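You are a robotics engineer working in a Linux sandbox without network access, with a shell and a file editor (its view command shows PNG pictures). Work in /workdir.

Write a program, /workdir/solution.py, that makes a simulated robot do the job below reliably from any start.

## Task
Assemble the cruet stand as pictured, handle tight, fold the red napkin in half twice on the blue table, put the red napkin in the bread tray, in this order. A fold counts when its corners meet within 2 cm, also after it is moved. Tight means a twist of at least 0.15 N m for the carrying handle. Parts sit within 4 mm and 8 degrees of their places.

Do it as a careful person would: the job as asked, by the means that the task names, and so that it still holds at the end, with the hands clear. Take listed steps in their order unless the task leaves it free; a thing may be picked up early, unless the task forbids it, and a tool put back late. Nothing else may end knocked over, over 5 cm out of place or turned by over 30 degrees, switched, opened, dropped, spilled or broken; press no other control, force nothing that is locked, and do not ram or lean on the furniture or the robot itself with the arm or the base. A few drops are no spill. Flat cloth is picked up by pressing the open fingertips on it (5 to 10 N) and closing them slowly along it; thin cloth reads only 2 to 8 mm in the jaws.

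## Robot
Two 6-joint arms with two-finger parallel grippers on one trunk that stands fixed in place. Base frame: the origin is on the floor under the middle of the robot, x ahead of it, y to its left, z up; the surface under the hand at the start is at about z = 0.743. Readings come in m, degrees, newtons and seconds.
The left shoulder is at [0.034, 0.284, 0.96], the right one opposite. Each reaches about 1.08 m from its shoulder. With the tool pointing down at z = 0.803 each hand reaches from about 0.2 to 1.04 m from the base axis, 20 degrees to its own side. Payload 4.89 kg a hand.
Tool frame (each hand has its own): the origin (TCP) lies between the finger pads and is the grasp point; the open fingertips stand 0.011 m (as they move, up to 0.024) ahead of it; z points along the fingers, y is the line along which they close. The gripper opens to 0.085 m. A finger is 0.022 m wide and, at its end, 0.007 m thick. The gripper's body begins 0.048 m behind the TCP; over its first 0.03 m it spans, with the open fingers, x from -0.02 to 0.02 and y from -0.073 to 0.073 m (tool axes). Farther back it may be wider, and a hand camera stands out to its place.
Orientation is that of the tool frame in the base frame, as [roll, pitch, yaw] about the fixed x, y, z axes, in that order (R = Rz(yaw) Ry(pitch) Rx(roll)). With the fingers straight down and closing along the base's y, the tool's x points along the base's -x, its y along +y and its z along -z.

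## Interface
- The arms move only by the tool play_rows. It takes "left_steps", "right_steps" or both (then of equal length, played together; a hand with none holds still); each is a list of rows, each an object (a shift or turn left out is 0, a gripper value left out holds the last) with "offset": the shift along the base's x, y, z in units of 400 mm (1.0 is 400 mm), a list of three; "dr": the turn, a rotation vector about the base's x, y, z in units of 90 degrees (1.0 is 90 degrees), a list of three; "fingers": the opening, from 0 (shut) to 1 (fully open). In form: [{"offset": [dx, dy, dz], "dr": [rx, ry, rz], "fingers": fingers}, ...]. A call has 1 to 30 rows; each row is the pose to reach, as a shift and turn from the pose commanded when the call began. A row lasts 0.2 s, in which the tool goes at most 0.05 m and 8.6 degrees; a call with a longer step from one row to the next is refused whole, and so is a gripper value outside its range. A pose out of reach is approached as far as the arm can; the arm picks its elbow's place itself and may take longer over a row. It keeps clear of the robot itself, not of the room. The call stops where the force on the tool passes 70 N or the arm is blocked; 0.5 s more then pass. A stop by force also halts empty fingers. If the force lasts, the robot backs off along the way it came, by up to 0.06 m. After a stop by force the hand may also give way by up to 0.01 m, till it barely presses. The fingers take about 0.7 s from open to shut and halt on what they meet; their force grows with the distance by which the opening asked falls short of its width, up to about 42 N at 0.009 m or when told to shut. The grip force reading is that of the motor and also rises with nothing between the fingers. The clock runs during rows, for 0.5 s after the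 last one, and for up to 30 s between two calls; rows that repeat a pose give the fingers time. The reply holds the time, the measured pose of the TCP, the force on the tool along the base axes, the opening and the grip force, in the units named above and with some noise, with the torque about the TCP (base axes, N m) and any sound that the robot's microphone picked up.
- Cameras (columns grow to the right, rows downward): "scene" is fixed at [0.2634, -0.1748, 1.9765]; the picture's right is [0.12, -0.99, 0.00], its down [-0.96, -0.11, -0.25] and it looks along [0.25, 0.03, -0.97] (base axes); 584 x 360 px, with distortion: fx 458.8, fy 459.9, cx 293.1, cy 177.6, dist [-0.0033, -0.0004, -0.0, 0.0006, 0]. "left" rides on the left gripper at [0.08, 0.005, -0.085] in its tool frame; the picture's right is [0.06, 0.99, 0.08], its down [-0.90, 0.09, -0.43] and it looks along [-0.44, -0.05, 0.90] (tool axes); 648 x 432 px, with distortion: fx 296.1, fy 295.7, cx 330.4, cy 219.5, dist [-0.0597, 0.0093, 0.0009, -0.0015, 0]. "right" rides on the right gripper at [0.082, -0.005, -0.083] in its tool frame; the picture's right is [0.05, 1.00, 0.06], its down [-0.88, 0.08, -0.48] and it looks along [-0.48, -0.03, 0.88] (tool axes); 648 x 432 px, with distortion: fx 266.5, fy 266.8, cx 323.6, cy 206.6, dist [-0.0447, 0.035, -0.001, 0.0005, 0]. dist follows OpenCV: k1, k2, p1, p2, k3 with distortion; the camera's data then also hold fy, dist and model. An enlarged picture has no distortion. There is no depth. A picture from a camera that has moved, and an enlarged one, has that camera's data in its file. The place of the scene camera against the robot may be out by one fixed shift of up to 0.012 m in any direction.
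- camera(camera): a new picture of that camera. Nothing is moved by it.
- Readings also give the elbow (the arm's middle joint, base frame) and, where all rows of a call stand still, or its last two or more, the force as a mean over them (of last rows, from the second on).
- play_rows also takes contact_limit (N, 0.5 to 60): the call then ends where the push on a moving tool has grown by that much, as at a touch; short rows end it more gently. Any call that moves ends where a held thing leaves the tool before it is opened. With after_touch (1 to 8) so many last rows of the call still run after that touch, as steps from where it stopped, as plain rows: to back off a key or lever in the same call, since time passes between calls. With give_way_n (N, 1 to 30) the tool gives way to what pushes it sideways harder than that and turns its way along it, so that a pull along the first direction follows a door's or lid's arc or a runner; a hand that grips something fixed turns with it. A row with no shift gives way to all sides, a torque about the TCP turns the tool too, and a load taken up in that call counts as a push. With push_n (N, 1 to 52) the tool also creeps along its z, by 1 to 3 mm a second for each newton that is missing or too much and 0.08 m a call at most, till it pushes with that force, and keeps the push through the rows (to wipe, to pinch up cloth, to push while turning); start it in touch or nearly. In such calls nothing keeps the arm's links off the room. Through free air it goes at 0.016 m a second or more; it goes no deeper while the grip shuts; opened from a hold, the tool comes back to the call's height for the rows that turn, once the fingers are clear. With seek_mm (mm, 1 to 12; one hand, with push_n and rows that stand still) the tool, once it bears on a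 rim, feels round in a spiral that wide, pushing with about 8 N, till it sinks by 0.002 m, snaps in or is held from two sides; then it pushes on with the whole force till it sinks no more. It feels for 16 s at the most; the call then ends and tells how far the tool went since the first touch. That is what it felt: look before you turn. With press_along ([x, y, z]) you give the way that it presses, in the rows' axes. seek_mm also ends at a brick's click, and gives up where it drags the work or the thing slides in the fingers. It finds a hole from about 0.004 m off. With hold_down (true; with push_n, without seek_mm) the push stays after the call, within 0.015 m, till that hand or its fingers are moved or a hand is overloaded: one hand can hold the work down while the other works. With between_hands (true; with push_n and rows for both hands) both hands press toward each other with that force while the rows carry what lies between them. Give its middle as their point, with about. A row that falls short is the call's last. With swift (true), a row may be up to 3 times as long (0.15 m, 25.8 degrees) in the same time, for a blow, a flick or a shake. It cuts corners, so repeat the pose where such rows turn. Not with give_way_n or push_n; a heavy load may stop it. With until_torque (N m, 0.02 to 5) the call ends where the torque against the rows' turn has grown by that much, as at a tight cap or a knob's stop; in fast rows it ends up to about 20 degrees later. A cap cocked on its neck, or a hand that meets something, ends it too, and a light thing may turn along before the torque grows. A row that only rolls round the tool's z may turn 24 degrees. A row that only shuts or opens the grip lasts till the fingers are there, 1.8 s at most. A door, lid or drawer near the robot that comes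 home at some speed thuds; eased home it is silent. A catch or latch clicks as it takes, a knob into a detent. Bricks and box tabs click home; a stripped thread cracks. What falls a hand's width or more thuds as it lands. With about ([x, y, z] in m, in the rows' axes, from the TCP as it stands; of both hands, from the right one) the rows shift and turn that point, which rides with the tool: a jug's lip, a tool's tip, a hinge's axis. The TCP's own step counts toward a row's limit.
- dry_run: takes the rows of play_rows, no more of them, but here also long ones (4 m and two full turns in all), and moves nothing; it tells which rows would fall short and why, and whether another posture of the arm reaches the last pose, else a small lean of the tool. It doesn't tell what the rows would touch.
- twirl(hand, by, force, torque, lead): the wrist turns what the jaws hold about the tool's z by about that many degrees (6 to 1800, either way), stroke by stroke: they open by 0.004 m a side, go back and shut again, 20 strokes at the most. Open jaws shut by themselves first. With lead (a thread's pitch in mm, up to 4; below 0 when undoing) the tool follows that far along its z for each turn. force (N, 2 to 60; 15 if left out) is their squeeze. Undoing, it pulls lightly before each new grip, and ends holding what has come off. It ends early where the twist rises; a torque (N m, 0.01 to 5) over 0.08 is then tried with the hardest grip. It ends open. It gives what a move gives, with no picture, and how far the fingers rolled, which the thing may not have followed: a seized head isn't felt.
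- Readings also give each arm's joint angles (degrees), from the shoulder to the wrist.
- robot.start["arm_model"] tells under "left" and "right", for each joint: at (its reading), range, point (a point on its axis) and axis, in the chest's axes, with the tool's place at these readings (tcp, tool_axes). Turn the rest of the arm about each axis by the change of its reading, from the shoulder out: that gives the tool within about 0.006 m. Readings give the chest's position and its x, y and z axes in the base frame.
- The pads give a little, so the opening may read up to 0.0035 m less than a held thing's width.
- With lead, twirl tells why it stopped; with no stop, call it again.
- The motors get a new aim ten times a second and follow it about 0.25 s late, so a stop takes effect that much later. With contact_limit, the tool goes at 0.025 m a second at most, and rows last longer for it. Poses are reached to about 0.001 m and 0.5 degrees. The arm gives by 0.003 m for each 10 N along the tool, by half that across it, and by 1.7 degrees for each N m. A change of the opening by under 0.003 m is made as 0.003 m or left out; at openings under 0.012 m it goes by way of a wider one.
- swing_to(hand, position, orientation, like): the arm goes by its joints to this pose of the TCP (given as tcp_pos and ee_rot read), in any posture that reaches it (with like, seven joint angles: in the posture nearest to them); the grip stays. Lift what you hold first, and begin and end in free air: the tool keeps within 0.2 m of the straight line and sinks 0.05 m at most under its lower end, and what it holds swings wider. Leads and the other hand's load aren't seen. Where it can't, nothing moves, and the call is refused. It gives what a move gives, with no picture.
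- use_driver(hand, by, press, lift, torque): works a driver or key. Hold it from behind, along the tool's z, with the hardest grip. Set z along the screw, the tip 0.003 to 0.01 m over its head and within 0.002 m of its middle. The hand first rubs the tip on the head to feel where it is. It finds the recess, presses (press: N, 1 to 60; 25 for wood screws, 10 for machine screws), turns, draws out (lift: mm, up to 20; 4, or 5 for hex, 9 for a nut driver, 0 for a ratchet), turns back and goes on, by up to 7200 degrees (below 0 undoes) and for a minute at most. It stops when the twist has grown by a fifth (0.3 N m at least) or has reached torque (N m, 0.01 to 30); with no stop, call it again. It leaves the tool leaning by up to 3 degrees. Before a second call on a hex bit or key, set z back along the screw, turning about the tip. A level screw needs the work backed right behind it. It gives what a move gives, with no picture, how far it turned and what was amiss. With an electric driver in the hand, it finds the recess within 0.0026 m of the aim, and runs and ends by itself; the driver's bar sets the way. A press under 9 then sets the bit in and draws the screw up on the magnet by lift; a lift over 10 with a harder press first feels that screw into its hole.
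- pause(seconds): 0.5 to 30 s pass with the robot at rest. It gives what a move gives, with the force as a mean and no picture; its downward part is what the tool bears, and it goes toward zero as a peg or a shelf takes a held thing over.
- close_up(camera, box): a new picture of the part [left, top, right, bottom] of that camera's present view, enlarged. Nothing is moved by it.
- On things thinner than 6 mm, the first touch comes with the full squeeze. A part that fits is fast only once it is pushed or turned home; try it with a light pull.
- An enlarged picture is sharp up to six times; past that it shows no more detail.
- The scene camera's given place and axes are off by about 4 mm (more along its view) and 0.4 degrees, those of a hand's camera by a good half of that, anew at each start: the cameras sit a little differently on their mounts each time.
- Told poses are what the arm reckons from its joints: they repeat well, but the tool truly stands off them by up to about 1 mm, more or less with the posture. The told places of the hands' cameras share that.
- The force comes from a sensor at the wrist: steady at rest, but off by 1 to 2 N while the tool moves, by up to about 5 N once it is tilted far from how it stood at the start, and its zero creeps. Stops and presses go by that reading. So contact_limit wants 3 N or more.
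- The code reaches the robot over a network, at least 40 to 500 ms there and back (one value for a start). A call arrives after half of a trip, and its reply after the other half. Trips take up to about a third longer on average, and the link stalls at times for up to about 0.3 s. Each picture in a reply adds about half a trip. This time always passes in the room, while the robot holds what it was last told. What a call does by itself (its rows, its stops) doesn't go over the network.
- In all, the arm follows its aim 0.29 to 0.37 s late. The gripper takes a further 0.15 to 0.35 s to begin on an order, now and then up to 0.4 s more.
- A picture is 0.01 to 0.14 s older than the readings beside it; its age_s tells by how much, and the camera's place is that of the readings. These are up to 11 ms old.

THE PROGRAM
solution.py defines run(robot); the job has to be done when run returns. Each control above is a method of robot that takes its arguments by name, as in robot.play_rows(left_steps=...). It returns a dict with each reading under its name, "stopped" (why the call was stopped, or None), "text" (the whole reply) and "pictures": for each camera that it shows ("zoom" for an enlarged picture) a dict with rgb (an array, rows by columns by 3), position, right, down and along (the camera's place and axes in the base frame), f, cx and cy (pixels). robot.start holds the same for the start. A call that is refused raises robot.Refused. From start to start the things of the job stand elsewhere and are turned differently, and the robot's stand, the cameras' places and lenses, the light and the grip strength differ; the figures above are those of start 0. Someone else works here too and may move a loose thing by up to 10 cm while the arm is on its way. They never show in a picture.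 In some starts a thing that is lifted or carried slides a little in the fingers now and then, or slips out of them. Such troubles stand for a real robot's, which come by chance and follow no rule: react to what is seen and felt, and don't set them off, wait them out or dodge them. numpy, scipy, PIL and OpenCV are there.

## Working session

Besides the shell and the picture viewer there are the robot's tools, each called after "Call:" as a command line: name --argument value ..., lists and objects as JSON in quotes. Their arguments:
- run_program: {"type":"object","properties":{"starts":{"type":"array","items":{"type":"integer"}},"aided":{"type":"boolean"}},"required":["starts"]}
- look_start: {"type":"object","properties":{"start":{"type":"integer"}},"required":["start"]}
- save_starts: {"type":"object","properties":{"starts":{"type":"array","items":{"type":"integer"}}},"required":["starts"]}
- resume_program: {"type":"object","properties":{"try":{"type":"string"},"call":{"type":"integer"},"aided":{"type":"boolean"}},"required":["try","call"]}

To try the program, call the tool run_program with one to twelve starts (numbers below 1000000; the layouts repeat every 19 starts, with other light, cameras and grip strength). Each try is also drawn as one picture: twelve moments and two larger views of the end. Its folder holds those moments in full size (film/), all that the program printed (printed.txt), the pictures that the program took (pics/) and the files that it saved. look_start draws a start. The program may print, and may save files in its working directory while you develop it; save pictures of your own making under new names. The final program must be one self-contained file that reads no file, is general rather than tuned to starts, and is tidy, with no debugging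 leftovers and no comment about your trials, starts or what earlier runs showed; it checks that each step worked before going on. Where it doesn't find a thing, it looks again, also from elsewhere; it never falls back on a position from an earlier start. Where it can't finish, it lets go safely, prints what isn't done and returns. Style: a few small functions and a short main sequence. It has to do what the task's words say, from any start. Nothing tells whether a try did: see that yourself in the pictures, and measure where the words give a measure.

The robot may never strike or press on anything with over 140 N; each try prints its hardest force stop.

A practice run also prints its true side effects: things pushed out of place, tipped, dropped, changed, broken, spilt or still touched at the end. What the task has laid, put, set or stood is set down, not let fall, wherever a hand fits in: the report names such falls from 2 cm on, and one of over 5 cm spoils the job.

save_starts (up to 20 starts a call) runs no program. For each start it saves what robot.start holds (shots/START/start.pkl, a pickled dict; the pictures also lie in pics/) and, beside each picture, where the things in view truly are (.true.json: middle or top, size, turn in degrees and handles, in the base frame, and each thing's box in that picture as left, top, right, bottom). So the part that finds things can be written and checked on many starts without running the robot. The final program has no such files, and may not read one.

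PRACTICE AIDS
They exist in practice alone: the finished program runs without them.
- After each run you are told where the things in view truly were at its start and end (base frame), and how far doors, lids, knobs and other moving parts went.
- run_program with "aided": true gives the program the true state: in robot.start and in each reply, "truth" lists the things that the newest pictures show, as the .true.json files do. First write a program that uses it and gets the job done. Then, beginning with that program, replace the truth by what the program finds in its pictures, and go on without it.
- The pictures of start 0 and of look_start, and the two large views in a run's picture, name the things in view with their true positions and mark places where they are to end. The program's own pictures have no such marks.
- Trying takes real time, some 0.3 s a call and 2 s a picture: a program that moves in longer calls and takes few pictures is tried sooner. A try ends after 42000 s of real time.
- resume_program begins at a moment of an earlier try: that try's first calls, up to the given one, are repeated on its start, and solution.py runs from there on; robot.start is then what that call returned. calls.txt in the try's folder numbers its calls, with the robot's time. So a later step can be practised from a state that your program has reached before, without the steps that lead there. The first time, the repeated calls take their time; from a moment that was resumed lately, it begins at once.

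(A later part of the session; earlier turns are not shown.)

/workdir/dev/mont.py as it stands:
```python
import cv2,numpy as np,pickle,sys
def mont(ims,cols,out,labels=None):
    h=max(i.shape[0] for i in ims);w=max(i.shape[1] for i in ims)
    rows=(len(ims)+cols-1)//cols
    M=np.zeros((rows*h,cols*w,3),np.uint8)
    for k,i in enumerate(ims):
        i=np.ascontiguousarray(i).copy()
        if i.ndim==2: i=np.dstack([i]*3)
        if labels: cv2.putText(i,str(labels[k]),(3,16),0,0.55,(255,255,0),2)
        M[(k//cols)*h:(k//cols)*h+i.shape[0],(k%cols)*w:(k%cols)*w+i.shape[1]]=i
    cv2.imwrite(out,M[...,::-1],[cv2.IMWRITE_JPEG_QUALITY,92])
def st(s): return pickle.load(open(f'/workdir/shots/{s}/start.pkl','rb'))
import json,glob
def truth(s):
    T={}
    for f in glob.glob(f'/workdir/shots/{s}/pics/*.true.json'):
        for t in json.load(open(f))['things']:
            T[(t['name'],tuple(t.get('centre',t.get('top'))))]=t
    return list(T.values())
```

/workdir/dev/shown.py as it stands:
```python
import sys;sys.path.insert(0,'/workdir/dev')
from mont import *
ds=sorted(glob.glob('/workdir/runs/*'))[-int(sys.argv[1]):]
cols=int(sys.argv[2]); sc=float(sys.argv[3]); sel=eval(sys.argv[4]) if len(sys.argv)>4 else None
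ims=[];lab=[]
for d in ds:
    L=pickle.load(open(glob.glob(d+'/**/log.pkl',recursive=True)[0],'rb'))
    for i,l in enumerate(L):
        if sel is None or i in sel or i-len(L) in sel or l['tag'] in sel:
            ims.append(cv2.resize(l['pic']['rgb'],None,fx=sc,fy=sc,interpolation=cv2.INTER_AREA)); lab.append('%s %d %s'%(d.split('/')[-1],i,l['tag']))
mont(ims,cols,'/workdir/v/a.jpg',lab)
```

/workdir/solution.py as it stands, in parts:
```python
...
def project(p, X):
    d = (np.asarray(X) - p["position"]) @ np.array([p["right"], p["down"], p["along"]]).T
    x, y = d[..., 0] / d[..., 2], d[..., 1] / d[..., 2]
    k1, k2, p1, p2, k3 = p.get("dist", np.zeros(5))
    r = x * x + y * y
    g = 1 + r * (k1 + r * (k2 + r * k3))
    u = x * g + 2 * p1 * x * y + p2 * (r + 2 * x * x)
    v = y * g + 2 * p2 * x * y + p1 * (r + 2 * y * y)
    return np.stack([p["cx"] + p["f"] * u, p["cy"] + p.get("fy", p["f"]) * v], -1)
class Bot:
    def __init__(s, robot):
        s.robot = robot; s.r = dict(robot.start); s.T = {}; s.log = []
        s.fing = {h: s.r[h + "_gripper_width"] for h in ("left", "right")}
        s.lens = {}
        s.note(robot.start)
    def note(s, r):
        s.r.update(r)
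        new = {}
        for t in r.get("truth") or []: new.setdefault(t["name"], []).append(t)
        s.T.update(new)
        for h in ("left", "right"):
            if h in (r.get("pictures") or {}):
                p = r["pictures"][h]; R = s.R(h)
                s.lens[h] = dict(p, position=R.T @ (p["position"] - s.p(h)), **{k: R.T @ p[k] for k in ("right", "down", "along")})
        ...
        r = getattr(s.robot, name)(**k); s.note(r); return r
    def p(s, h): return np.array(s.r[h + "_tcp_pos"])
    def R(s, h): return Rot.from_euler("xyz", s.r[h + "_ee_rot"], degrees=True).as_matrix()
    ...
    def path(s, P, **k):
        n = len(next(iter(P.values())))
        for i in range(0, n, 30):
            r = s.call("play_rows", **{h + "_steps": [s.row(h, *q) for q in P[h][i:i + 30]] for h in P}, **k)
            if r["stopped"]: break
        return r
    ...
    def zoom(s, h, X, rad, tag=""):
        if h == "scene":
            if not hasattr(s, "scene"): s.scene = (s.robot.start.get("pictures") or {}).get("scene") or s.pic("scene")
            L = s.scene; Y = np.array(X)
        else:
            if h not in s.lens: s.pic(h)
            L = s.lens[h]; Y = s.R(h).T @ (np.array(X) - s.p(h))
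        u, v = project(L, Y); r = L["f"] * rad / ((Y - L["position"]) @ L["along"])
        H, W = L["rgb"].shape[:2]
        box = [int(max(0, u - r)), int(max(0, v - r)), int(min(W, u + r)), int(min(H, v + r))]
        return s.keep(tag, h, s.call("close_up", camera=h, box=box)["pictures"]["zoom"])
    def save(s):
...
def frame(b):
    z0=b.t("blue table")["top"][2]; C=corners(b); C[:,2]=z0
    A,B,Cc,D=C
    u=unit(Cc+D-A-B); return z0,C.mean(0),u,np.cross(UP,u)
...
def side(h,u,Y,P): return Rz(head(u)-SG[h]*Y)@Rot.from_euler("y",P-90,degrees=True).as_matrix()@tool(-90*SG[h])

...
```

Call:
run_program --starts '[2,5,9,12]' --aided true

```text
start 2: the program ran to its end; ended at 111 s after 41 calls; force stops 0; side effects: none; picture: runs/024_start2/film.png
truly, at the start (base frame, m): cruet stand middle [0.687, 0.37, 0.769], turned -83.0 degrees; oil cruet middle [0.705, 0.52, 0.798], turned 128.0 degrees; vinegar cruet middle [0.489, 0.51, 0.798], turned 34.0 degrees; salt pot middle [0.565, 0.426, 0.776], turned -132.0 degrees; paprika pot middle [0.548, 0.283, 0.776], turned 109.0 degrees; cork stopper middle [0.488, 0.265, 0.761], turned 48.0 degrees; cork stopper middle [0.562, 0.523, 0.761], turned 104.0 degrees; carrying handle middle [0.631, 0.531, 0.814], turned -127.0 degrees; red napkin middle [0.599, 0.043, 0.75], its own corners [[0.414, 0.189, 0.75], [0.454, -0.131, 0.75], [0.775, -0.097, 0.75], [0.735, 0.223, 0.75]], 100% lying open; blue table top [0.686, 0.08, 0.749], turned -87.0 degrees; bread tray inside top [0.628, -0.26, 0.754], turned -73.0 degrees; bread tray middle [0.628, -0.26, 0.762], turned -73.0 degrees
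truly, at the end (base frame, m): cruet stand middle [0.687, 0.37, 0.769], turned -83.0 degrees; oil cruet middle [0.705, 0.52, 0.798], turned 128.0 degrees; vinegar cruet middle [0.489, 0.51, 0.798], turned 34.0 degrees; salt pot middle [0.565, 0.426, 0.776], turned -132.0 degrees; paprika pot middle [0.548, 0.283, 0.776], turned 109.0 degrees; cork stopper middle [0.488, 0.265, 0.761], turned 48.0 degrees; cork stopper middle [0.562, 0.523, 0.761], turned 104.0 degrees; carrying handle middle [0.631, 0.531, 0.814], turned -127.0 degrees; red napkin middle [0.612, -0.259, 0.759], its own corners [[0.506, -0.229, 0.755], [0.511, -0.234, 0.755], [0.526, -0.211, 0.756], [0.528, -0.213, 0.755]], 26% lying open; blue table top [0.686, 0.08, 0.749], turned -87.0 degrees; bread tray inside top [0.628, -0.26, 0.754], turned -73.0 degrees; bread tray middle [0.628, -0.26, 0.762], turned -73.0 degrees
(0.024, (0.13, 0.125), 68, 0)
f1 27.2 [[-24,0,-2],[-17,-2,1],[306,5,2],[298,10,1]] max 330 0.0452 0.0447 
left [1.1, 0.7, -1.9] [1.7, -1.0, 5.7] 0.002
right [-0.6, -0.6, 0.7] [-1.4, 8.8, 7.7] 0.0032
scooped 46.6 [[-7,-15,17],[-2,-16,18],[313,-21,-5],[311,-16,-6]] max 321 0.002 0.0032 
apex 51.2 [[114,18,145],[112,14,140],[294,4,2],[293,12,1]] max 230 0.002 0.0025 
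near 53.8 [[258,23,73],[253,22,66],[294,4,2],[293,12,1]] max 82 0.002 0.0025 
laid 56.1 [[296,25,36],[291,26,30],[294,4,2],[293,12,1]] max 41 0.002 0.0025 
ROUTE 62.0 0.007 None []
let 62.0 [[317,14,1],[311,16,1],[294,4,2],[293,12,1]] max 26 0.022 0.022 
fold MAX 26 0.28
spun 74.4 [[-15,0,-2],[-13,7,-1],[-24,23,-4],[-18,23,-3]] max 25 0.022 0.0853 
right [-1.0, -1.0, 0.9] [-1.8, 0.0, 4.5] 0.0025
t scooped 87.5 [[7,-35,35],[9,-29,25],[-3,-12,16],[1,-10,11]] max 35 0.022 0.0025 
centre [ 0.0031 -0.0222 -0.0751]
t laid 104.6 [[-28,-15,37],[-25,-17,25],[-11,-2,18],[-8,-2,13]] max 34 0.022 0.0025 
t let 108.8 [[-120,37,6],[-115,32,6],[-99,54,7],[-97,52,6]] max 27 0.022 0.0225 
tray MAX 27 0.26

start 5: the program ran to its end; ended at 115 s after 41 calls; force stops 0; side effects: none; picture: runs/024_start5/film.png
truly, at the start (base frame, m): cruet stand middle [0.75, 0.205, 0.767], turned -96.0 degrees; oil cruet middle [0.78, 0.426, 0.794], turned -137.0 degrees; vinegar cruet middle [0.63, 0.343, 0.794], turned 48.0 degrees; salt pot middle [0.553, 0.254, 0.774], turned -87.0 degrees; paprika pot middle [0.619, 0.266, 0.774], turned 90.0 degrees; cork stopper middle [0.628, 0.167, 0.76], turned 133.0 degrees; cork stopper middle [0.554, 0.151, 0.76], turned 64.0 degrees; carrying handle middle [0.73, 0.335, 0.808], turned -51.0 degrees; red napkin middle [0.632, -0.091, 0.75], its own corners [[0.447, 0.056, 0.75], [0.486, -0.265, 0.75], [0.808, -0.232, 0.75], [0.768, 0.089, 0.75]], 100% lying open; blue table top [0.746, -0.065, 0.749], turned -89.0 degrees; bread tray inside top [0.589, -0.397, 0.754], turned -87.0 degrees; bread tray middle [0.589, -0.397, 0.762], turned -87.0 degrees; red tape gun middle [0.617, 0.566, 0.778], turned 42.0 degrees
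truly, at the end (base frame, m): cruet stand middle [0.75, 0.205, 0.767], turned -96.0 degrees; oil cruet middle [0.78, 0.426, 0.794], turned -137.0 degrees; vinegar cruet middle [0.63, 0.343, 0.794], turned 48.0 degrees; salt pot middle [0.553, 0.254, 0.774], turned -87.0 degrees; paprika pot middle [0.619, 0.266, 0.774], turned 90.0 degrees; cork stopper middle [0.628, 0.167, 0.76], turned 133.0 degrees; cork stopper middle [0.554, 0.151, 0.76], turned 64.0 degrees; carrying handle middle [0.73, 0.335, 0.808], turned -51.0 degrees; red napkin middle [0.581, -0.38, 0.763], its own corners [[0.48, -0.371, 0.759], [0.523, -0.349, 0.755], [0.495, -0.349, 0.756], [0.521, -0.34, 0.755]], 22% lying open; blue table top [0.746, -0.065, 0.749], turned -89.0 degrees; bread tray inside top [0.589, -0.397, 0.754], turned -87.0 degrees; bread tray middle [0.589, -0.397, 0.762], turned -87.0 degrees
(0.024, (0.15, 0.125), 68, 40)
f1 26.9 [[-22,0,-4],[-15,-3,2],[307,6,2],[298,10,1]] max 329 0.0452 0.0449 
left [-1.1, 0.7, -0.2] [0.1, -2.1, 9.8] 0.002
right [-1.4, -1.1, 0.6] [-2.1, 9.4, 6.4] 0.0023
scooped 46.3 [[-7,-14,16],[0,-16,19],[315,-21,-4],[309,-16,-5]] max 323 0.002 0.0023 
ROUTE 51.3 0.005 None []
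apex 51.3 [[135,22,144],[131,12,143],[297,6,2],[293,11,1]] max 218 0.002 0.002 
near 53.7 [[262,28,71],[253,21,72],[297,5,2],[293,11,1]] max 84 0.002 0.0023 
laid 56.0 [[302,27,35],[291,23,37],[304,9,2],[300,14,1]] max 40 0.002 0.0023 
ROUTE 61.8 0.009 None []
let 61.8 [[309,15,25],[291,13,28],[305,9,2],[300,15,1]] max 30 0.0218 0.0218 
fold MAX 30 0.25
spun 76.0 [[-8,0,23],[-8,7,21],[-6,-3,2],[-2,2,1]] max 23 0.0218 0.085 
right [-1.0, -0.5, 0.7] [-1.8, 0.5, 6.2] 0.002
t scooped 89.0 [[11,-39,7],[19,-57,11],[8,-25,2],[10,-23,1]] max 37 0.0218 0.002 
centre [ 0.0049 -0.0167 -0.0809]
t laid 107.1 [[-41,-31,6],[-4,-19,-10],[-25,-16,13],[-9,-12,-8]] max 42 0.0218 0.002 
t let 111.4 [[-109,28,10],[-65,49,6],[-93,50,7],[-67,58,6]] max 52 0.0218 0.0218 
tray MAX 52 0.22

start 9: the program ran to its end; ended at 115 s after 41 calls; force stops 0; side effects: none; picture: runs/024_start9/film.png
truly, at the start (base frame, m): cruet stand middle [0.83, 0.075, 0.75], turned -95.0 degrees; oil cruet middle [0.664, 0.243, 0.777], turned -141.0 degrees; vinegar cruet middle [0.879, 0.33, 0.777], turned 54.0 degrees; salt pot middle [0.653, 0.345, 0.757], turned 57.0 degrees; paprika pot middle [0.633, 0.146, 0.757], turned 168.0 degrees; cork stopper middle [0.581, 0.061, 0.743], turned 173.0 degrees; cork stopper middle [0.627, 0.057, 0.743], turned -141.0 degrees; carrying handle middle [0.785, 0.281, 0.791], turned -88.0 degrees; red napkin middle [0.743, -0.179, 0.732], its own corners [[0.583, -0.005, 0.733], [0.571, -0.328, 0.733], [0.894, -0.346, 0.733], [0.906, -0.023, 0.733]], 100% lying open; blue table top [0.825, -0.15, 0.732], turned -93.0 degrees; bread tray inside top [0.755, -0.467, 0.737], turned -94.0 degrees; red tape gun middle [0.779, 0.474, 0.761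], turned -4.0 degrees; bread tray middle [0.755, -0.467, 0.745], turned -94.0 degrees
truly, at the end (base frame, m): cruet stand middle [0.83, 0.075, 0.75], turned -95.0 degrees; oil cruet middle [0.664, 0.243, 0.777], turned -141.0 degrees; vinegar cruet middle [0.879, 0.33, 0.777], turned 54.0 degrees; salt pot middle [0.653, 0.345, 0.757], turned 57.0 degrees; paprika pot middle [0.633, 0.146, 0.757], turned 168.0 degrees; cork stopper middle [0.581, 0.061, 0.743], turned 173.0 degrees; cork stopper middle [0.627, 0.057, 0.743], turned -141.0 degrees; carrying handle middle [0.785, 0.281, 0.791], turned -88.0 degrees; red napkin middle [0.739, -0.452, 0.742], its own corners [[0.655, -0.391, 0.739], [0.655, -0.38, 0.738], [0.681, -0.37, 0.739], [0.687, -0.375, 0.738]], 25% lying open; blue table top [0.825, -0.15, 0.732], turned -93.0 degrees; bread tray inside top [0.755, -0.467, 0.737], turned -94.0 degrees; bread tray middle [0.755, -0.467, 0.745], turned -94.0 degrees; cruet leaflet middle [1.022, 0.003, 0.855], turned -94.0 degrees
(0.027, (0.15, 0.11), 62, 60)
f1 27.4 [[-26,0,-7],[-19,-7,-1],[304,1,2],[294,7,1]] max 330 0.0448 0.0452 
left [0.8, 0.2, 0.5] [-0.4, -1.8, 5.1] 0.002
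right [-0.2, -1.3, -1.8] [1.2, 7.5, 6.2] 0.0024
scooped 47.0 [[-18,-6,10],[-8,-15,19],[308,-24,-5],[300,-19,-6]] max 326 0.002 0.0024 
ROUTE 51.9 0.004 None []
apex 51.9 [[141,32,125],[135,17,128],[290,1,2],[285,8,1]] max 200 0.002 0.002 
near 54.2 [[268,31,65],[257,20,70],[290,1,2],[285,8,1]] max 78 0.002 0.002 
laid 56.5 [[311,26,27],[297,19,34],[292,2,2],[286,9,1]] max 39 0.002 0.002 
ROUTE 62.4 0.009 None []
let 62.4 [[316,22,6],[308,10,1],[292,2,2],[286,9,1]] max 33 0.022 0.022 
fold MAX 33 0.28
spun 75.0 [[-19,0,-1],[-26,5,-9],[-30,23,-18],[-25,28,-14]] max 31 0.022 0.0853 
right [0.1, -1.6, -2.0] [-1.6, 0.4, 6.2] 0.0027
t scooped 88.3 [[2,-29,33],[-6,-27,33],[-19,-10,16],[-13,-6,8]] max 37 0.022 0.0027 
centre [-0.006  -0.0085 -0.0778]
t laid 106.6 [[-25,-5,38],[-23,5,36],[-6,21,16],[-5,14,9]] max 40 0.022 0.0027 
t let 111.7 [[-104,71,7],[-104,82,6],[-79,93,7],[-73,88,6]] max 36 0.022 0.022 
tray MAX 36 0.25

start 12: the program ran to its end; ended at 109 s after 41 calls; force stops 0; side effects: none; picture: runs/024_start12/film.png
truly, at the start (base frame, m): cruet stand middle [0.822, 0.183, 0.75], turned -82.0 degrees; oil cruet middle [0.666, 0.241, 0.777], turned 90.0 degrees; vinegar cruet middle [0.671, 0.356, 0.777], turned 29.0 degrees; salt pot middle [0.693, 0.165, 0.757], turned 68.0 degrees; paprika pot middle [0.779, 0.38, 0.757], turned 81.0 degrees; cork stopper middle [0.808, 0.284, 0.743], turned 171.0 degrees; cork stopper middle [0.733, 0.335, 0.743], turned 34.0 degrees; carrying handle middle [0.913, 0.337, 0.792], turned -107.0 degrees; red napkin middle [0.73, -0.146, 0.732], its own corners [[0.556, 0.014, 0.732], [0.571, -0.309, 0.732], [0.894, -0.3, 0.732], [0.879, 0.023, 0.732]], 100% lying open; blue table top [0.836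, -0.12, 0.732], turned -91.0 degrees; bread tray inside top [0.659, -0.434, 0.737], turned -91.0 degrees; bread tray middle [0.659, -0.434, 0.745], turned -91.0 degrees; red tape gun middle [0.721, 0.554, 0.761], turned 1.0 degrees
truly, at the end (base frame, m): cruet stand middle [0.822, 0.183, 0.75], turned -82.0 degrees; oil cruet middle [0.666, 0.241, 0.777], turned 90.0 degrees; vinegar cruet middle [0.671, 0.356, 0.777], turned 29.0 degrees; salt pot middle [0.693, 0.165, 0.757], turned 68.0 degrees; paprika pot middle [0.779, 0.38, 0.757], turned 81.0 degrees; cork stopper middle [0.808, 0.284, 0.743], turned 171.0 degrees; cork stopper middle [0.733, 0.335, 0.743], turned 34.0 degrees; carrying handle middle [0.913, 0.337, 0.792], turned -107.0 degrees; red napkin middle [0.605, -0.073, 0.736], its own corners [[0.572, -0.179, 0.735], [0.585, -0.185, 0.732], [0.562, -0.169, 0.733], [0.564, -0.163, 0.732]], 28% lying open; blue table top [0.836, -0.12, 0.732], turned -91.0 degrees; bread tray inside top [0.659, -0.434, 0.737], turned -91.0 degrees; bread tray middle [0.659, -0.434, 0.745], turned -91.0 degrees
(0.027, (0.13, 0.11), 62, 20)
f1 25.6 [[-25,0,-5],[-18,-4,-1],[304,7,1],[296,11,0]] max 329 0.0448 0.0451 
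left [3.1, 1.2, -2.1] [1.5, 0.9, 1.1] 0.0019
right [-3.2, 2.1, 1.2] [-3.0, 8.5, 4.0] 0.0019
scooped 44.6 [[-20,-9,16],[-15,-12,18],[295,-18,-4],[291,-13,-5]] max 316 0.0019 0.0019 
apex 49.2 [[123,30,135],[120,22,134],[281,8,1],[276,13,0]] max 210 0.0019 0.0019 
near 51.6 [[262,35,73],[254,29,73],[281,8,1],[276,13,0]] max 80 0.0019 0.0019 
laid 53.8 [[305,29,33],[295,26,35],[280,6,1],[276,11,0]] max 47 0.0019 0.0029 
ROUTE 59.6 0.007 None []
let 59.6 [[309,22,4],[304,18,0],[280,6,1],[276,11,0]] max 35 0.0221 0.0221 
fold MAX 35 0.27
spun 71.9 [[44,0,3],[57,-6,0],[33,10,1],[35,16,0]] max 30 0.0221 0.0851 
right [-2.8, 2.1, 1.6] [-3.8, 2.1, 1.6] 0.0
t scooped 84.8 [[58,-29,-1],[71,-35,-4],[48,-19,-3],[50,-13,-4]] max 30 0.0221 0.0 
centre [-0.1358  0.4347 -0.2562]
t laid 102.2 [[-34,184,-12],[-21,178,-15],[-44,193,-14],[-42,199,-15]] max 30 0.0221 0.0 
t let 106.4 [[-91,253,3],[-78,248,0],[-102,263,1],[-100,269,0]] max 30 0.0221 0.0221 
tray MAX 30 0.28
```

```bash
cd /workdir && python dev/shown.py 4 6 0.55 "['near','fold','t held','hang','tray']"
```

```text
(no output)
```

View /workdir/v/a.jpg

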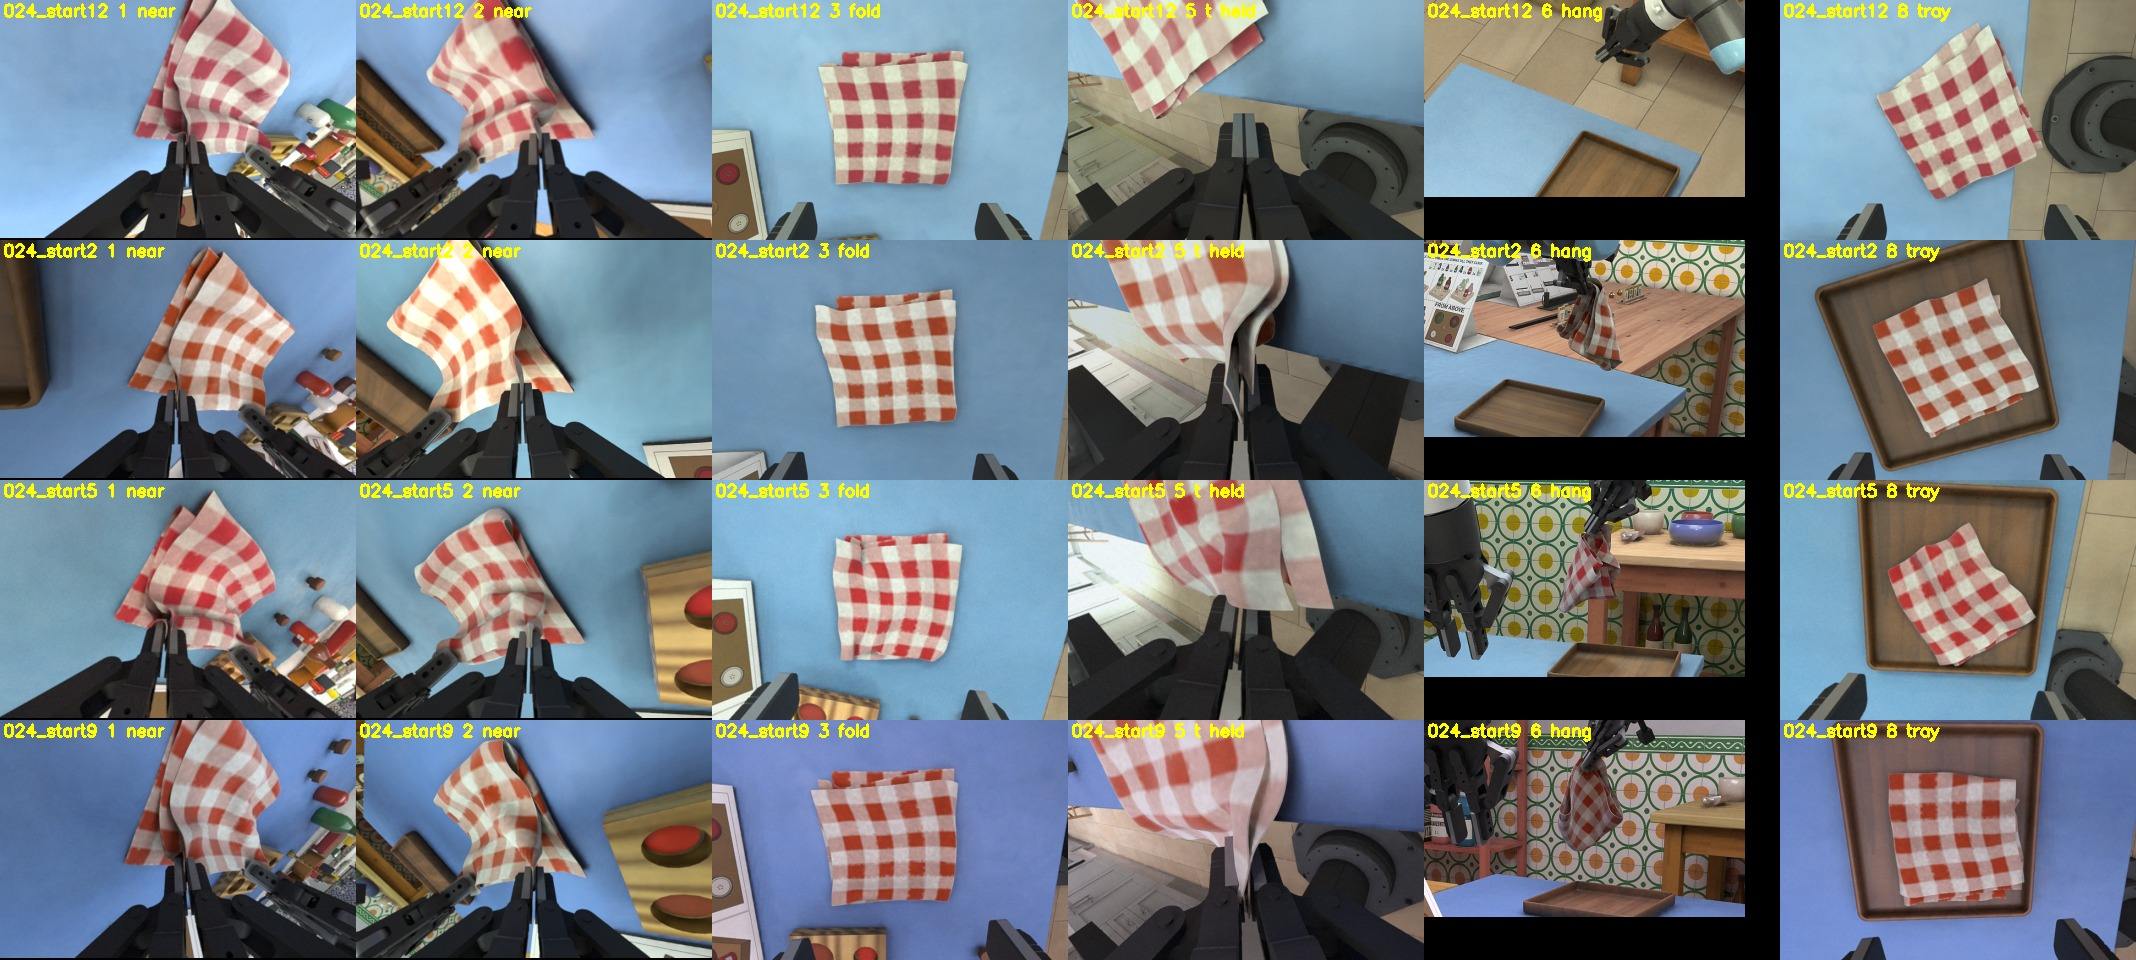

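```bash
mkdir -p /workdir/dev/s && cd /workdir && cat > dev/s/a_core.py <<'E'
"""Assemble the cruet stand, fold the napkin twice and lay it in the bread tray."""
from collections import namedtuple

import cv2
import numpy as np
from scipy import ndimage
from scipy.optimize import least_squares
from scipy.spatial.transform import Rotation

UP = np.array([0.0, 0.0, 1.0])
SIDE = {"left": 1, "right": -1}
OPEN = 0.085
Pose = namedtuple("Pose", "pos rot width", defaults=[None])


class Failed(Exception):
    """A step did not work."""


# ---------------------------------------------------------------- geometry

def turn(axis, degrees):
    return Rotation.from_euler(axis, degrees, degrees=True).as_matrix()


def heading(vector):
    return np.degrees(np.arctan2(vector[1], vector[0]))


def towards(degrees):
    """Level unit vectors of these headings."""
    angle = np.radians(degrees)
    return np.stack([np.cos(angle), np.sin(angle), 0 * angle], -1)


def level(vector):
    return towards(heading(vector))


def span(vector):
    """Level length."""
    return np.linalg.norm(np.asarray(vector)[..., :2], axis=-1)


def wrap(degrees, period=360):
    return (degrees + period / 2) % period - period / 2


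def at_height(point, z):
    return np.array([point[0], point[1], z])


def tool(yaw, lean=0.0):
    """Fingers down, the camera opposite to yaw, the wrist leaning to the camera's side."""
    return turn("z", yaw) @ turn("y", 180 - lean)


def tip_lead(width):
    """How far the fingertips stand ahead of the TCP."""
    return np.interp(width, [0, 0.02, 0.04, 0.06, 0.075, OPEN],
                     [0.024, 0.0238, 0.0222, 0.0187, 0.0148, 0.011])


def tips_at(point, rot, width=None):
    return Pose(point - tip_lead(width or 0) * rot[:, 2], rot, width)


def posture(hand, pose):
    """The last joint's angle at a pose, and how much more the arm could stretch."""
    wrist = pose.pos - 0.243 * pose.rot[:, 2] - [0.06, 0.42 * SIDE[hand], 0.96]
    swing = np.degrees(np.arcsin(min(1, 0.133 / span(wrist))))
    across = towards(heading(wrist) + SIDE[hand] * swing + 90)
    link = np.cross(pose.rot[:, 2], across)
    arm = wrist - (wrist @ across) * across - 0.1 * link / np.linalg.norm(link)
    return wrap(90 - heading(across @ pose.rot)), 0.815 - np.linalg.norm(arm)


def within_reach(hand, pose):
    angle, slack = posture(hand, pose)
    return abs(angle) < 168 and slack > 0.004


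def blend(hand, start, end):
    """Poses between two, rolling the way that the wrist allows, and the angle turned."""
    axis = np.cross(start.rot[:, 2], end.rot[:, 2])
    tilt = np.arctan2(np.linalg.norm(axis), start.rot[:, 2] @ end.rot[:, 2])
    axis *= tilt / max(np.linalg.norm(axis), 1e-9)

    def tilted(share):
        return Rotation.from_rotvec(share * axis).as_matrix() @ start.rot

    joint = posture(hand, end)[0] - posture(hand, start)[0]
    roll = joint + wrap(heading(end.rot[:, 0] @ tilted(1)) - joint)

    def between(share):
        return Pose(start.pos + share * (end.pos - start.pos),
                    tilted(share) @ turn("z", share * roll), end.width)

    return between, np.hypot(np.degrees(tilt), roll)


# ---------------------------------------------------------------- robot

class View:
    """A hand camera's picture, with a correction for how the camera sits on the hand."""

    def __init__(self, picture, rot, mount):
        self.picture, self.rot = picture, rot
        self.eye = picture["position"] + rot @ mount[:3]
        axes = np.array([picture[name] for name in ("right", "down", "along")])
        self.axes = Rotation.from_rotvec(rot @ mount[3:]).apply(axes)

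    def pixels(self, points):
        lens = self.picture
        x, y, depth = np.moveaxis((points - self.eye) @ self.axes.T, -1, 0)
        x, y = np.clip([x, y] / np.maximum(depth, 1e-3), -2, 2)
        k1, k2, p1, p2, k3 = lens.get("dist", np.zeros(5))
        r = x * x + y * y
        gain = 1 + r * (k1 + r * (k2 + r * k3)) + 2 * p1 * y + 2 * p2 * x
        return (lens["cx"] + lens["f"] * (x * gain + p2 * r),
                lens["cy"] + lens.get("fy", lens["f"]) * (y * gain + p1 * r))

    def colours(self, points):
        """Colours seen at a 2-D array of points; NaN outside the picture."""
        columns, rows = np.float32(self.pixels(points))
        return cv2.remap(np.float32(self.picture["rgb"]), columns, rows, cv2.INTER_LINEAR,
                         borderValue=(np.nan,) * 3)


class Rig:
    """The robot with its latest readings."""

    def __init__(self, robot):
        self.robot = robot
        self.state = dict(robot.start)
        self.mount = {hand: np.zeros(6) for hand in SIDE}
        self.first = {hand: (self.look(hand), self.pose(hand)) for hand in SIDE}

    def call(self, name, **arguments):
        reply = getattr(self.robot, name)(**arguments)
        self.state.update(reply)
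        return reply

    def pose(self, hand):
        return Pose(np.array(self.state[hand + "_tcp_pos"]),
                    turn("xyz", self.state[hand + "_ee_rot"]))

    def width(self, hand):
        return self.state[hand + "_gripper_width"]

    def eye(self, hand):
        """The camera's place in the tool frame."""
        view, pose = self.first[hand]
        return (view.eye - pose.pos) @ pose.rot

    def look(self, hand, point=None, radius=None):
        """A picture from a hand, enlarged round a point if one is given."""
        if point is None:
            picture = self.call("camera", camera=hand)["pictures"][hand]
        else:
            (view, then), now = self.first[hand], self.pose(hand)
            point = then.pos + then.rot @ now.rot.T @ (point - now.pos)
            columns, rows = view.pixels(point + radius * np.r_[view.axes, -view.axes])
            height, width = view.picture["rgb"].shape[:2]
            box = np.clip([columns.min(), rows.min(), columns.max(), rows.max()],
                          0, [width, height] * 2).astype(int)
            picture = self.call("close_up", camera=hand, box=box.tolist())["pictures"]["zoom"]
        return View(picture, self.pose(hand).rot, self.mount[hand])

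    def row(self, hand, pose):
        now = self.pose(hand)
        row = {"offset": ((pose.pos - now.pos) / 0.4).tolist(),
               "dr": (Rotation.from_matrix(pose.rot @ now.rot.T).as_rotvec() * 2 / np.pi).tolist()}
        if pose.width is not None:
            row["fingers"] = float(np.clip(pose.width / OPEN, 0, 1))
        return row

    def move(self, paths, step=0.04, **options):
        """Lead the hands together through their lists of poses; tells whether they arrived."""
        rows = [{hand: self.pose(hand) for hand in paths}]
        for goals in zip(*paths.values()):
            legs, count = {}, 1
            for hand, goal in zip(paths, goals):
                legs[hand], angle = blend(hand, rows[-1][hand], goal)
                length = np.linalg.norm(goal.pos - rows[-1][hand].pos)
                count = max(count, int(np.ceil(max(length / step, angle / 7.2))))
            rows += [{hand: legs[hand]((i + 1) / count) for hand in paths} for i in range(count)]
        for first in range(1, len(rows), 30):
            chunk = rows[first:first + 30]
            steps = {hand + "_steps": [self.row(hand, row[hand]) for row in chunk]
                     for hand in paths}
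            if self.call("play_rows", **steps, **options)["stopped"]:
                return False
            for hand, goal in chunk[-1].items():
                miss = self.row(hand, goal)
                if np.linalg.norm(miss["offset"]) > 0.02 or np.linalg.norm(miss["dr"]) > 0.015:
                    return False
        return True

    def go(self, hand, *poses, **options):
        return self.move({hand: poses}, **options)

    def shift(self, hand, offset, **options):
        now = self.pose(hand)
        return self.go(hand, Pose(now.pos + offset, now.rot), **options)

    def grip(self, hands, *widths, **options):
        rows = [{"fingers": float(np.clip(width / OPEN, 0, 1))} for width in widths]
        return self.call("play_rows", **{hand + "_steps": rows for hand in hands}, **options)


def camera_over(rig, hand, eye, yaw, lean=0.0):
    """The pose that puts a hand's camera at a place, tilted outward if the reach asks for it."""
    outward = turn("z", heading(eye - [0.06, 0.42 * SIDE[hand], 0]))
    for tilt in range(0, 50, 5):
        rot = outward @ turn("y", -tilt) @ outward.T @ tool(yaw, lean)
        pose = Pose(eye - rot @ rig.eye(hand), rot)
        if posture(hand, pose)[1] > 0.015:
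            break
    return pose
E
cat > dev/s/z_spy.py <<'E'


# ---- development only
import pickle, sys, traceback
np.set_printoptions(precision=4, suppress=True, linewidth=200)
LOG = []; TR = {}; TRACE = []
_call = Rig.call; _look = Rig.look
def _who():
    f = sys._getframe(2); n = []
    while f and f.f_code.co_name not in ("run", "<module>"): n.append(f.f_code.co_name); f = f.f_back
    return "/".join(x for x in n[::-1] if not x.startswith(("<", "_")) and x not in ("go", "move", "look", "call", "shift"))
def _note(r):
    new = {}
    for t in r.get("truth") or []: new.setdefault(t["name"], []).append({k: v for k, v in t.items() if k != "box"})
    TR.update(new)
def _c(self, name, **k):
    r = _call(self, name, **k); _note(r)
    extra = [l[:300] for l in r["text"].split("\n") if l and not l.startswith(("left_", "right_", "chest", "t:", "left joints", "right joints", "picture"))]
    TRACE.append(dict(name=name, who=_who(), opts={a: b for a, b in k.items() if not a.endswith("_steps")}, hands=[a[:-6] for a in k if a.endswith("_steps")], extra=extra, truth=dict(TR), state={a: b for a, b in self.state.items() if a not in ("pictures", "truth", "text", "arm_model")}))
    return r
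def _l(self, hand, *a, **k):
    v = _look(self, hand, *a, **k); p = dict(v.picture); p["rgb"] = cv2.imencode(".png", p["rgb"])[1]
    LOG.append(dict(tag=getattr(self, "tag", "") or _who(), cam=hand, pic=p, rot=v.rot, pos=self.pose(hand).pos, mount=self.mount[hand].copy(), truth=dict(TR), call=len(TRACE), args=a))
    return v
Rig.call = _c; Rig.look = _l
_run = run
def run(robot):
    _note(robot.start)
    try: _run(robot)
    finally: pickle.dump(dict(log=LOG, trace=TRACE), open("log2.pkl", "wb"))
E
cat > dev/s/x_collect.py <<'E'
def run(robot):
    rig=Rig(robot); rng=np.random.default_rng(1); z0=0.743
    rig.tag="wide"
    print(rig.move({h:[camera_over(rig,h,np.array([0.62,0.24*SIDE[h],z0+0.46]),0,-15)._replace(width=OPEN)] for h in SIDE}))
    for h in SIDE: rig.look(h); print(posture(h,rig.pose(h)),rig.state[h+"_joint angles"])
    z0=TR["blue table"][0]["top"][2]; c=at_height(TR["red napkin"][0]["centre"],z0)
    park={h:Pose(np.array([0.5,0.45*SIDE[h],z0+0.33]),tool(0)) for h in SIDE}
    for h,o in (("right","left"),("left","right")):
        rig.go(o,park[o]); rig.tag="cal"
        for yaw,z,lean in ((-120,0.26,0),(0,0.18,0),(0,0.33,-20),(120,0.26,0)):
            if not rig.go(h,camera_over(rig,h,c+z*UP-0.05*towards(yaw),yaw,lean)): print("cal",h,yaw,rig.state["text"][-300:])
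            rig.look(h)
    h="left"; t=TR["blue table"][0]; u=towards(t["yaw"]+90); v=np.cross(UP,u); k=np.array(t["top"])-0.306*u+0.515*v
    rig.tag="survey"
    for a,b in ((0.08,0.33),(0.08,0.17),(0.08,0.0),(0.3,0.0),(0.3,0.15),(0.26,0.3)):
        if not rig.go(h,camera_over(rig,h,k+a*u-b*v+0.35*UP,0,-10)): print("survey",a,b,rig.state["text"][-300:])
        rig.look(h)
    for n in ("cruet stand","carrying handle","oil cruet","vinegar cruet","salt pot","paprika pot","cork stopper"):
        for t in list(TR[n]):
            p=at_height(t["centre"]+rng.normal(0,0.003,3),z0); rig.tag="top "+n
            if not rig.go(h,camera_over(rig,h,p+0.3*UP,60)): print(n,rig.state["text"][-300:])
            rig.look(h,at_height(p,t["centre"][2]),0.13 if "stand" in n else 0.05)
            if n.endswith(("cruet","pot")) or "handle" in n or "cork" in n:
                for yaw in ((75,0,-75) if n.endswith(("cruet","pot")) else (0,)):
                    rig.tag="side "+n
                    if not rig.go(h,camera_over(rig,h,p+0.28*UP-0.19*towards(yaw),yaw,10)): print(n,yaw,rig.state["text"][-300:])
                    rig.look(h,at_height(p,t["centre"][2]),0.06)
E
cat dev/s/a_core.py dev/s/x_collect.py dev/s/z_spy.py > solution.py; python - <<'E'
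import sys;sys.path.insert(0,'/workdir/dev');sys.path.insert(0,'/workdir/dev/s')
from mont import *
from a_core import *
for s in (0,1,5,12):
    r=st(s)
    for h in SIDE:
        p=Pose(np.array(r[h+'_tcp_pos']),turn('xyz',r[h+'_ee_rot'])); q=r[h+'_joint angles']
        print(posture(h,p),q[6],0.815-np.sqrt(0.425**2+0.392**2+2*.425*.392*np.cos(np.radians(q[3]))))
print(tool(30,10)-Rotation.from_euler("ZYX",[30,-10,0],degrees=True).as_matrix()@np.diag([-1,1,-1]))
# things near the left edge
for s in range(19):
    T=truth(s); t=[x for x in T if x['name']=='blue table'][0]; u=towards(t['yaw']+90); v=np.cross(UP,u); k=np.array(t['top'])-0.306*u+0.515*v
    print(s,[(x['name'][:14],np.round((np.array(x['centre'])-k)@np.array([u,v]).T,2).tolist(),round(x['centre'][2]+x['size'][2]/2-k[2],2)) for x in T if 'centre' in x and 0<(np.array(x['centre'])-k)@v<0.4 and (np.array(x['centre'])-k)@u<0.6 and x['centre'][2]+x['size'][2]/2-k[2]>0.04])
E
```

```text
(np.float64(-10.79549684728508), np.float64(0.3100794577489928)) 10.7 0.3107728525291644
(np.float64(4.550967072829479), np.float64(0.3122522692250562)) 4.5 0.3130150112196759
(np.float64(57.26134136120001), np.float64(0.44497455744723907)) -57.4 0.44609073276149164
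(np.float64(17.481213448626022), np.float64(0.24077582862900637)) 17.4 0.24136656140728563
(np.float64(7.020972996262856), np.float64(0.2562735638741528)) -7.1 0.25728489087307527
(np.float64(12.20963415228124), np.float64(0.2693643925380992)) 12.1 0.27041787655805893
(np.float64(0.9026827109702253), np.float64(0.3170340327768998)) -1.0 0.31808193263188356
(np.float64(0.15971595814147577), np.float64(0.193147481703012)) 0.1 0.19384100206550747
[[-1.11022302e-16  5.55111512e-17 -5.55111512e-17]
 [ 5.55111512e-17  0.00000000e+00 -4.16333634e-17]
 [ 8.32667268e-17  0.00000000e+00  0.00000000e+00]]
0 [('red tape gun', [0.2, 0.1], np.float64(0.06))]
1 [('red tape gun', [0.16, 0.17], np.float64(0.06))]
2 []
3 [('craft bottle', [0.07, 0.11], np.float64(0.11))]
4 [('red tape gun', [0.23, 0.09], np.float64(0.06)), ('tumbler', [0.11, 0.17], np.float64(0.09))]
5 [('red tape gun', [0.19, 0.12], np.float64(0.06))]
6 []
7 []
8 [('syrup bottle', [0.04, 0.12], np.float64(0.13))]
9 [('red tape gun', [0.23, 0.11], np.float64(0.06))]
10 [('tumbler', [0.14, 0.14], np.float64(0.09)), ('red tape gun', [0.26, 0.11], np.float64(0.06))]
11 [('vinegar cruet', [0.13, 0.0], np.float64(0.1)), ('fig jar', [0.06, 0.19], np.float64(0.13))]
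12 [('red tape gun', [0.18, 0.16], np.float64(0.06))]
13 [('fig jar', [0.05, 0.17], np.float64(0.13))]
14 [('red tape gun', [0.16, 0.13], np.float64(0.06))]
15 [('tumbler', [0.05, 0.16], np.float64(0.09))]
16 []
17 [('tumbler', [0.11, 0.16], np.float64(0.09)), ('red tape gun', [0.24, 0.2], np.float64(0.06))]
18 [('syrup bottle', [0.05, 0.16], np.float64(0.13))]
```

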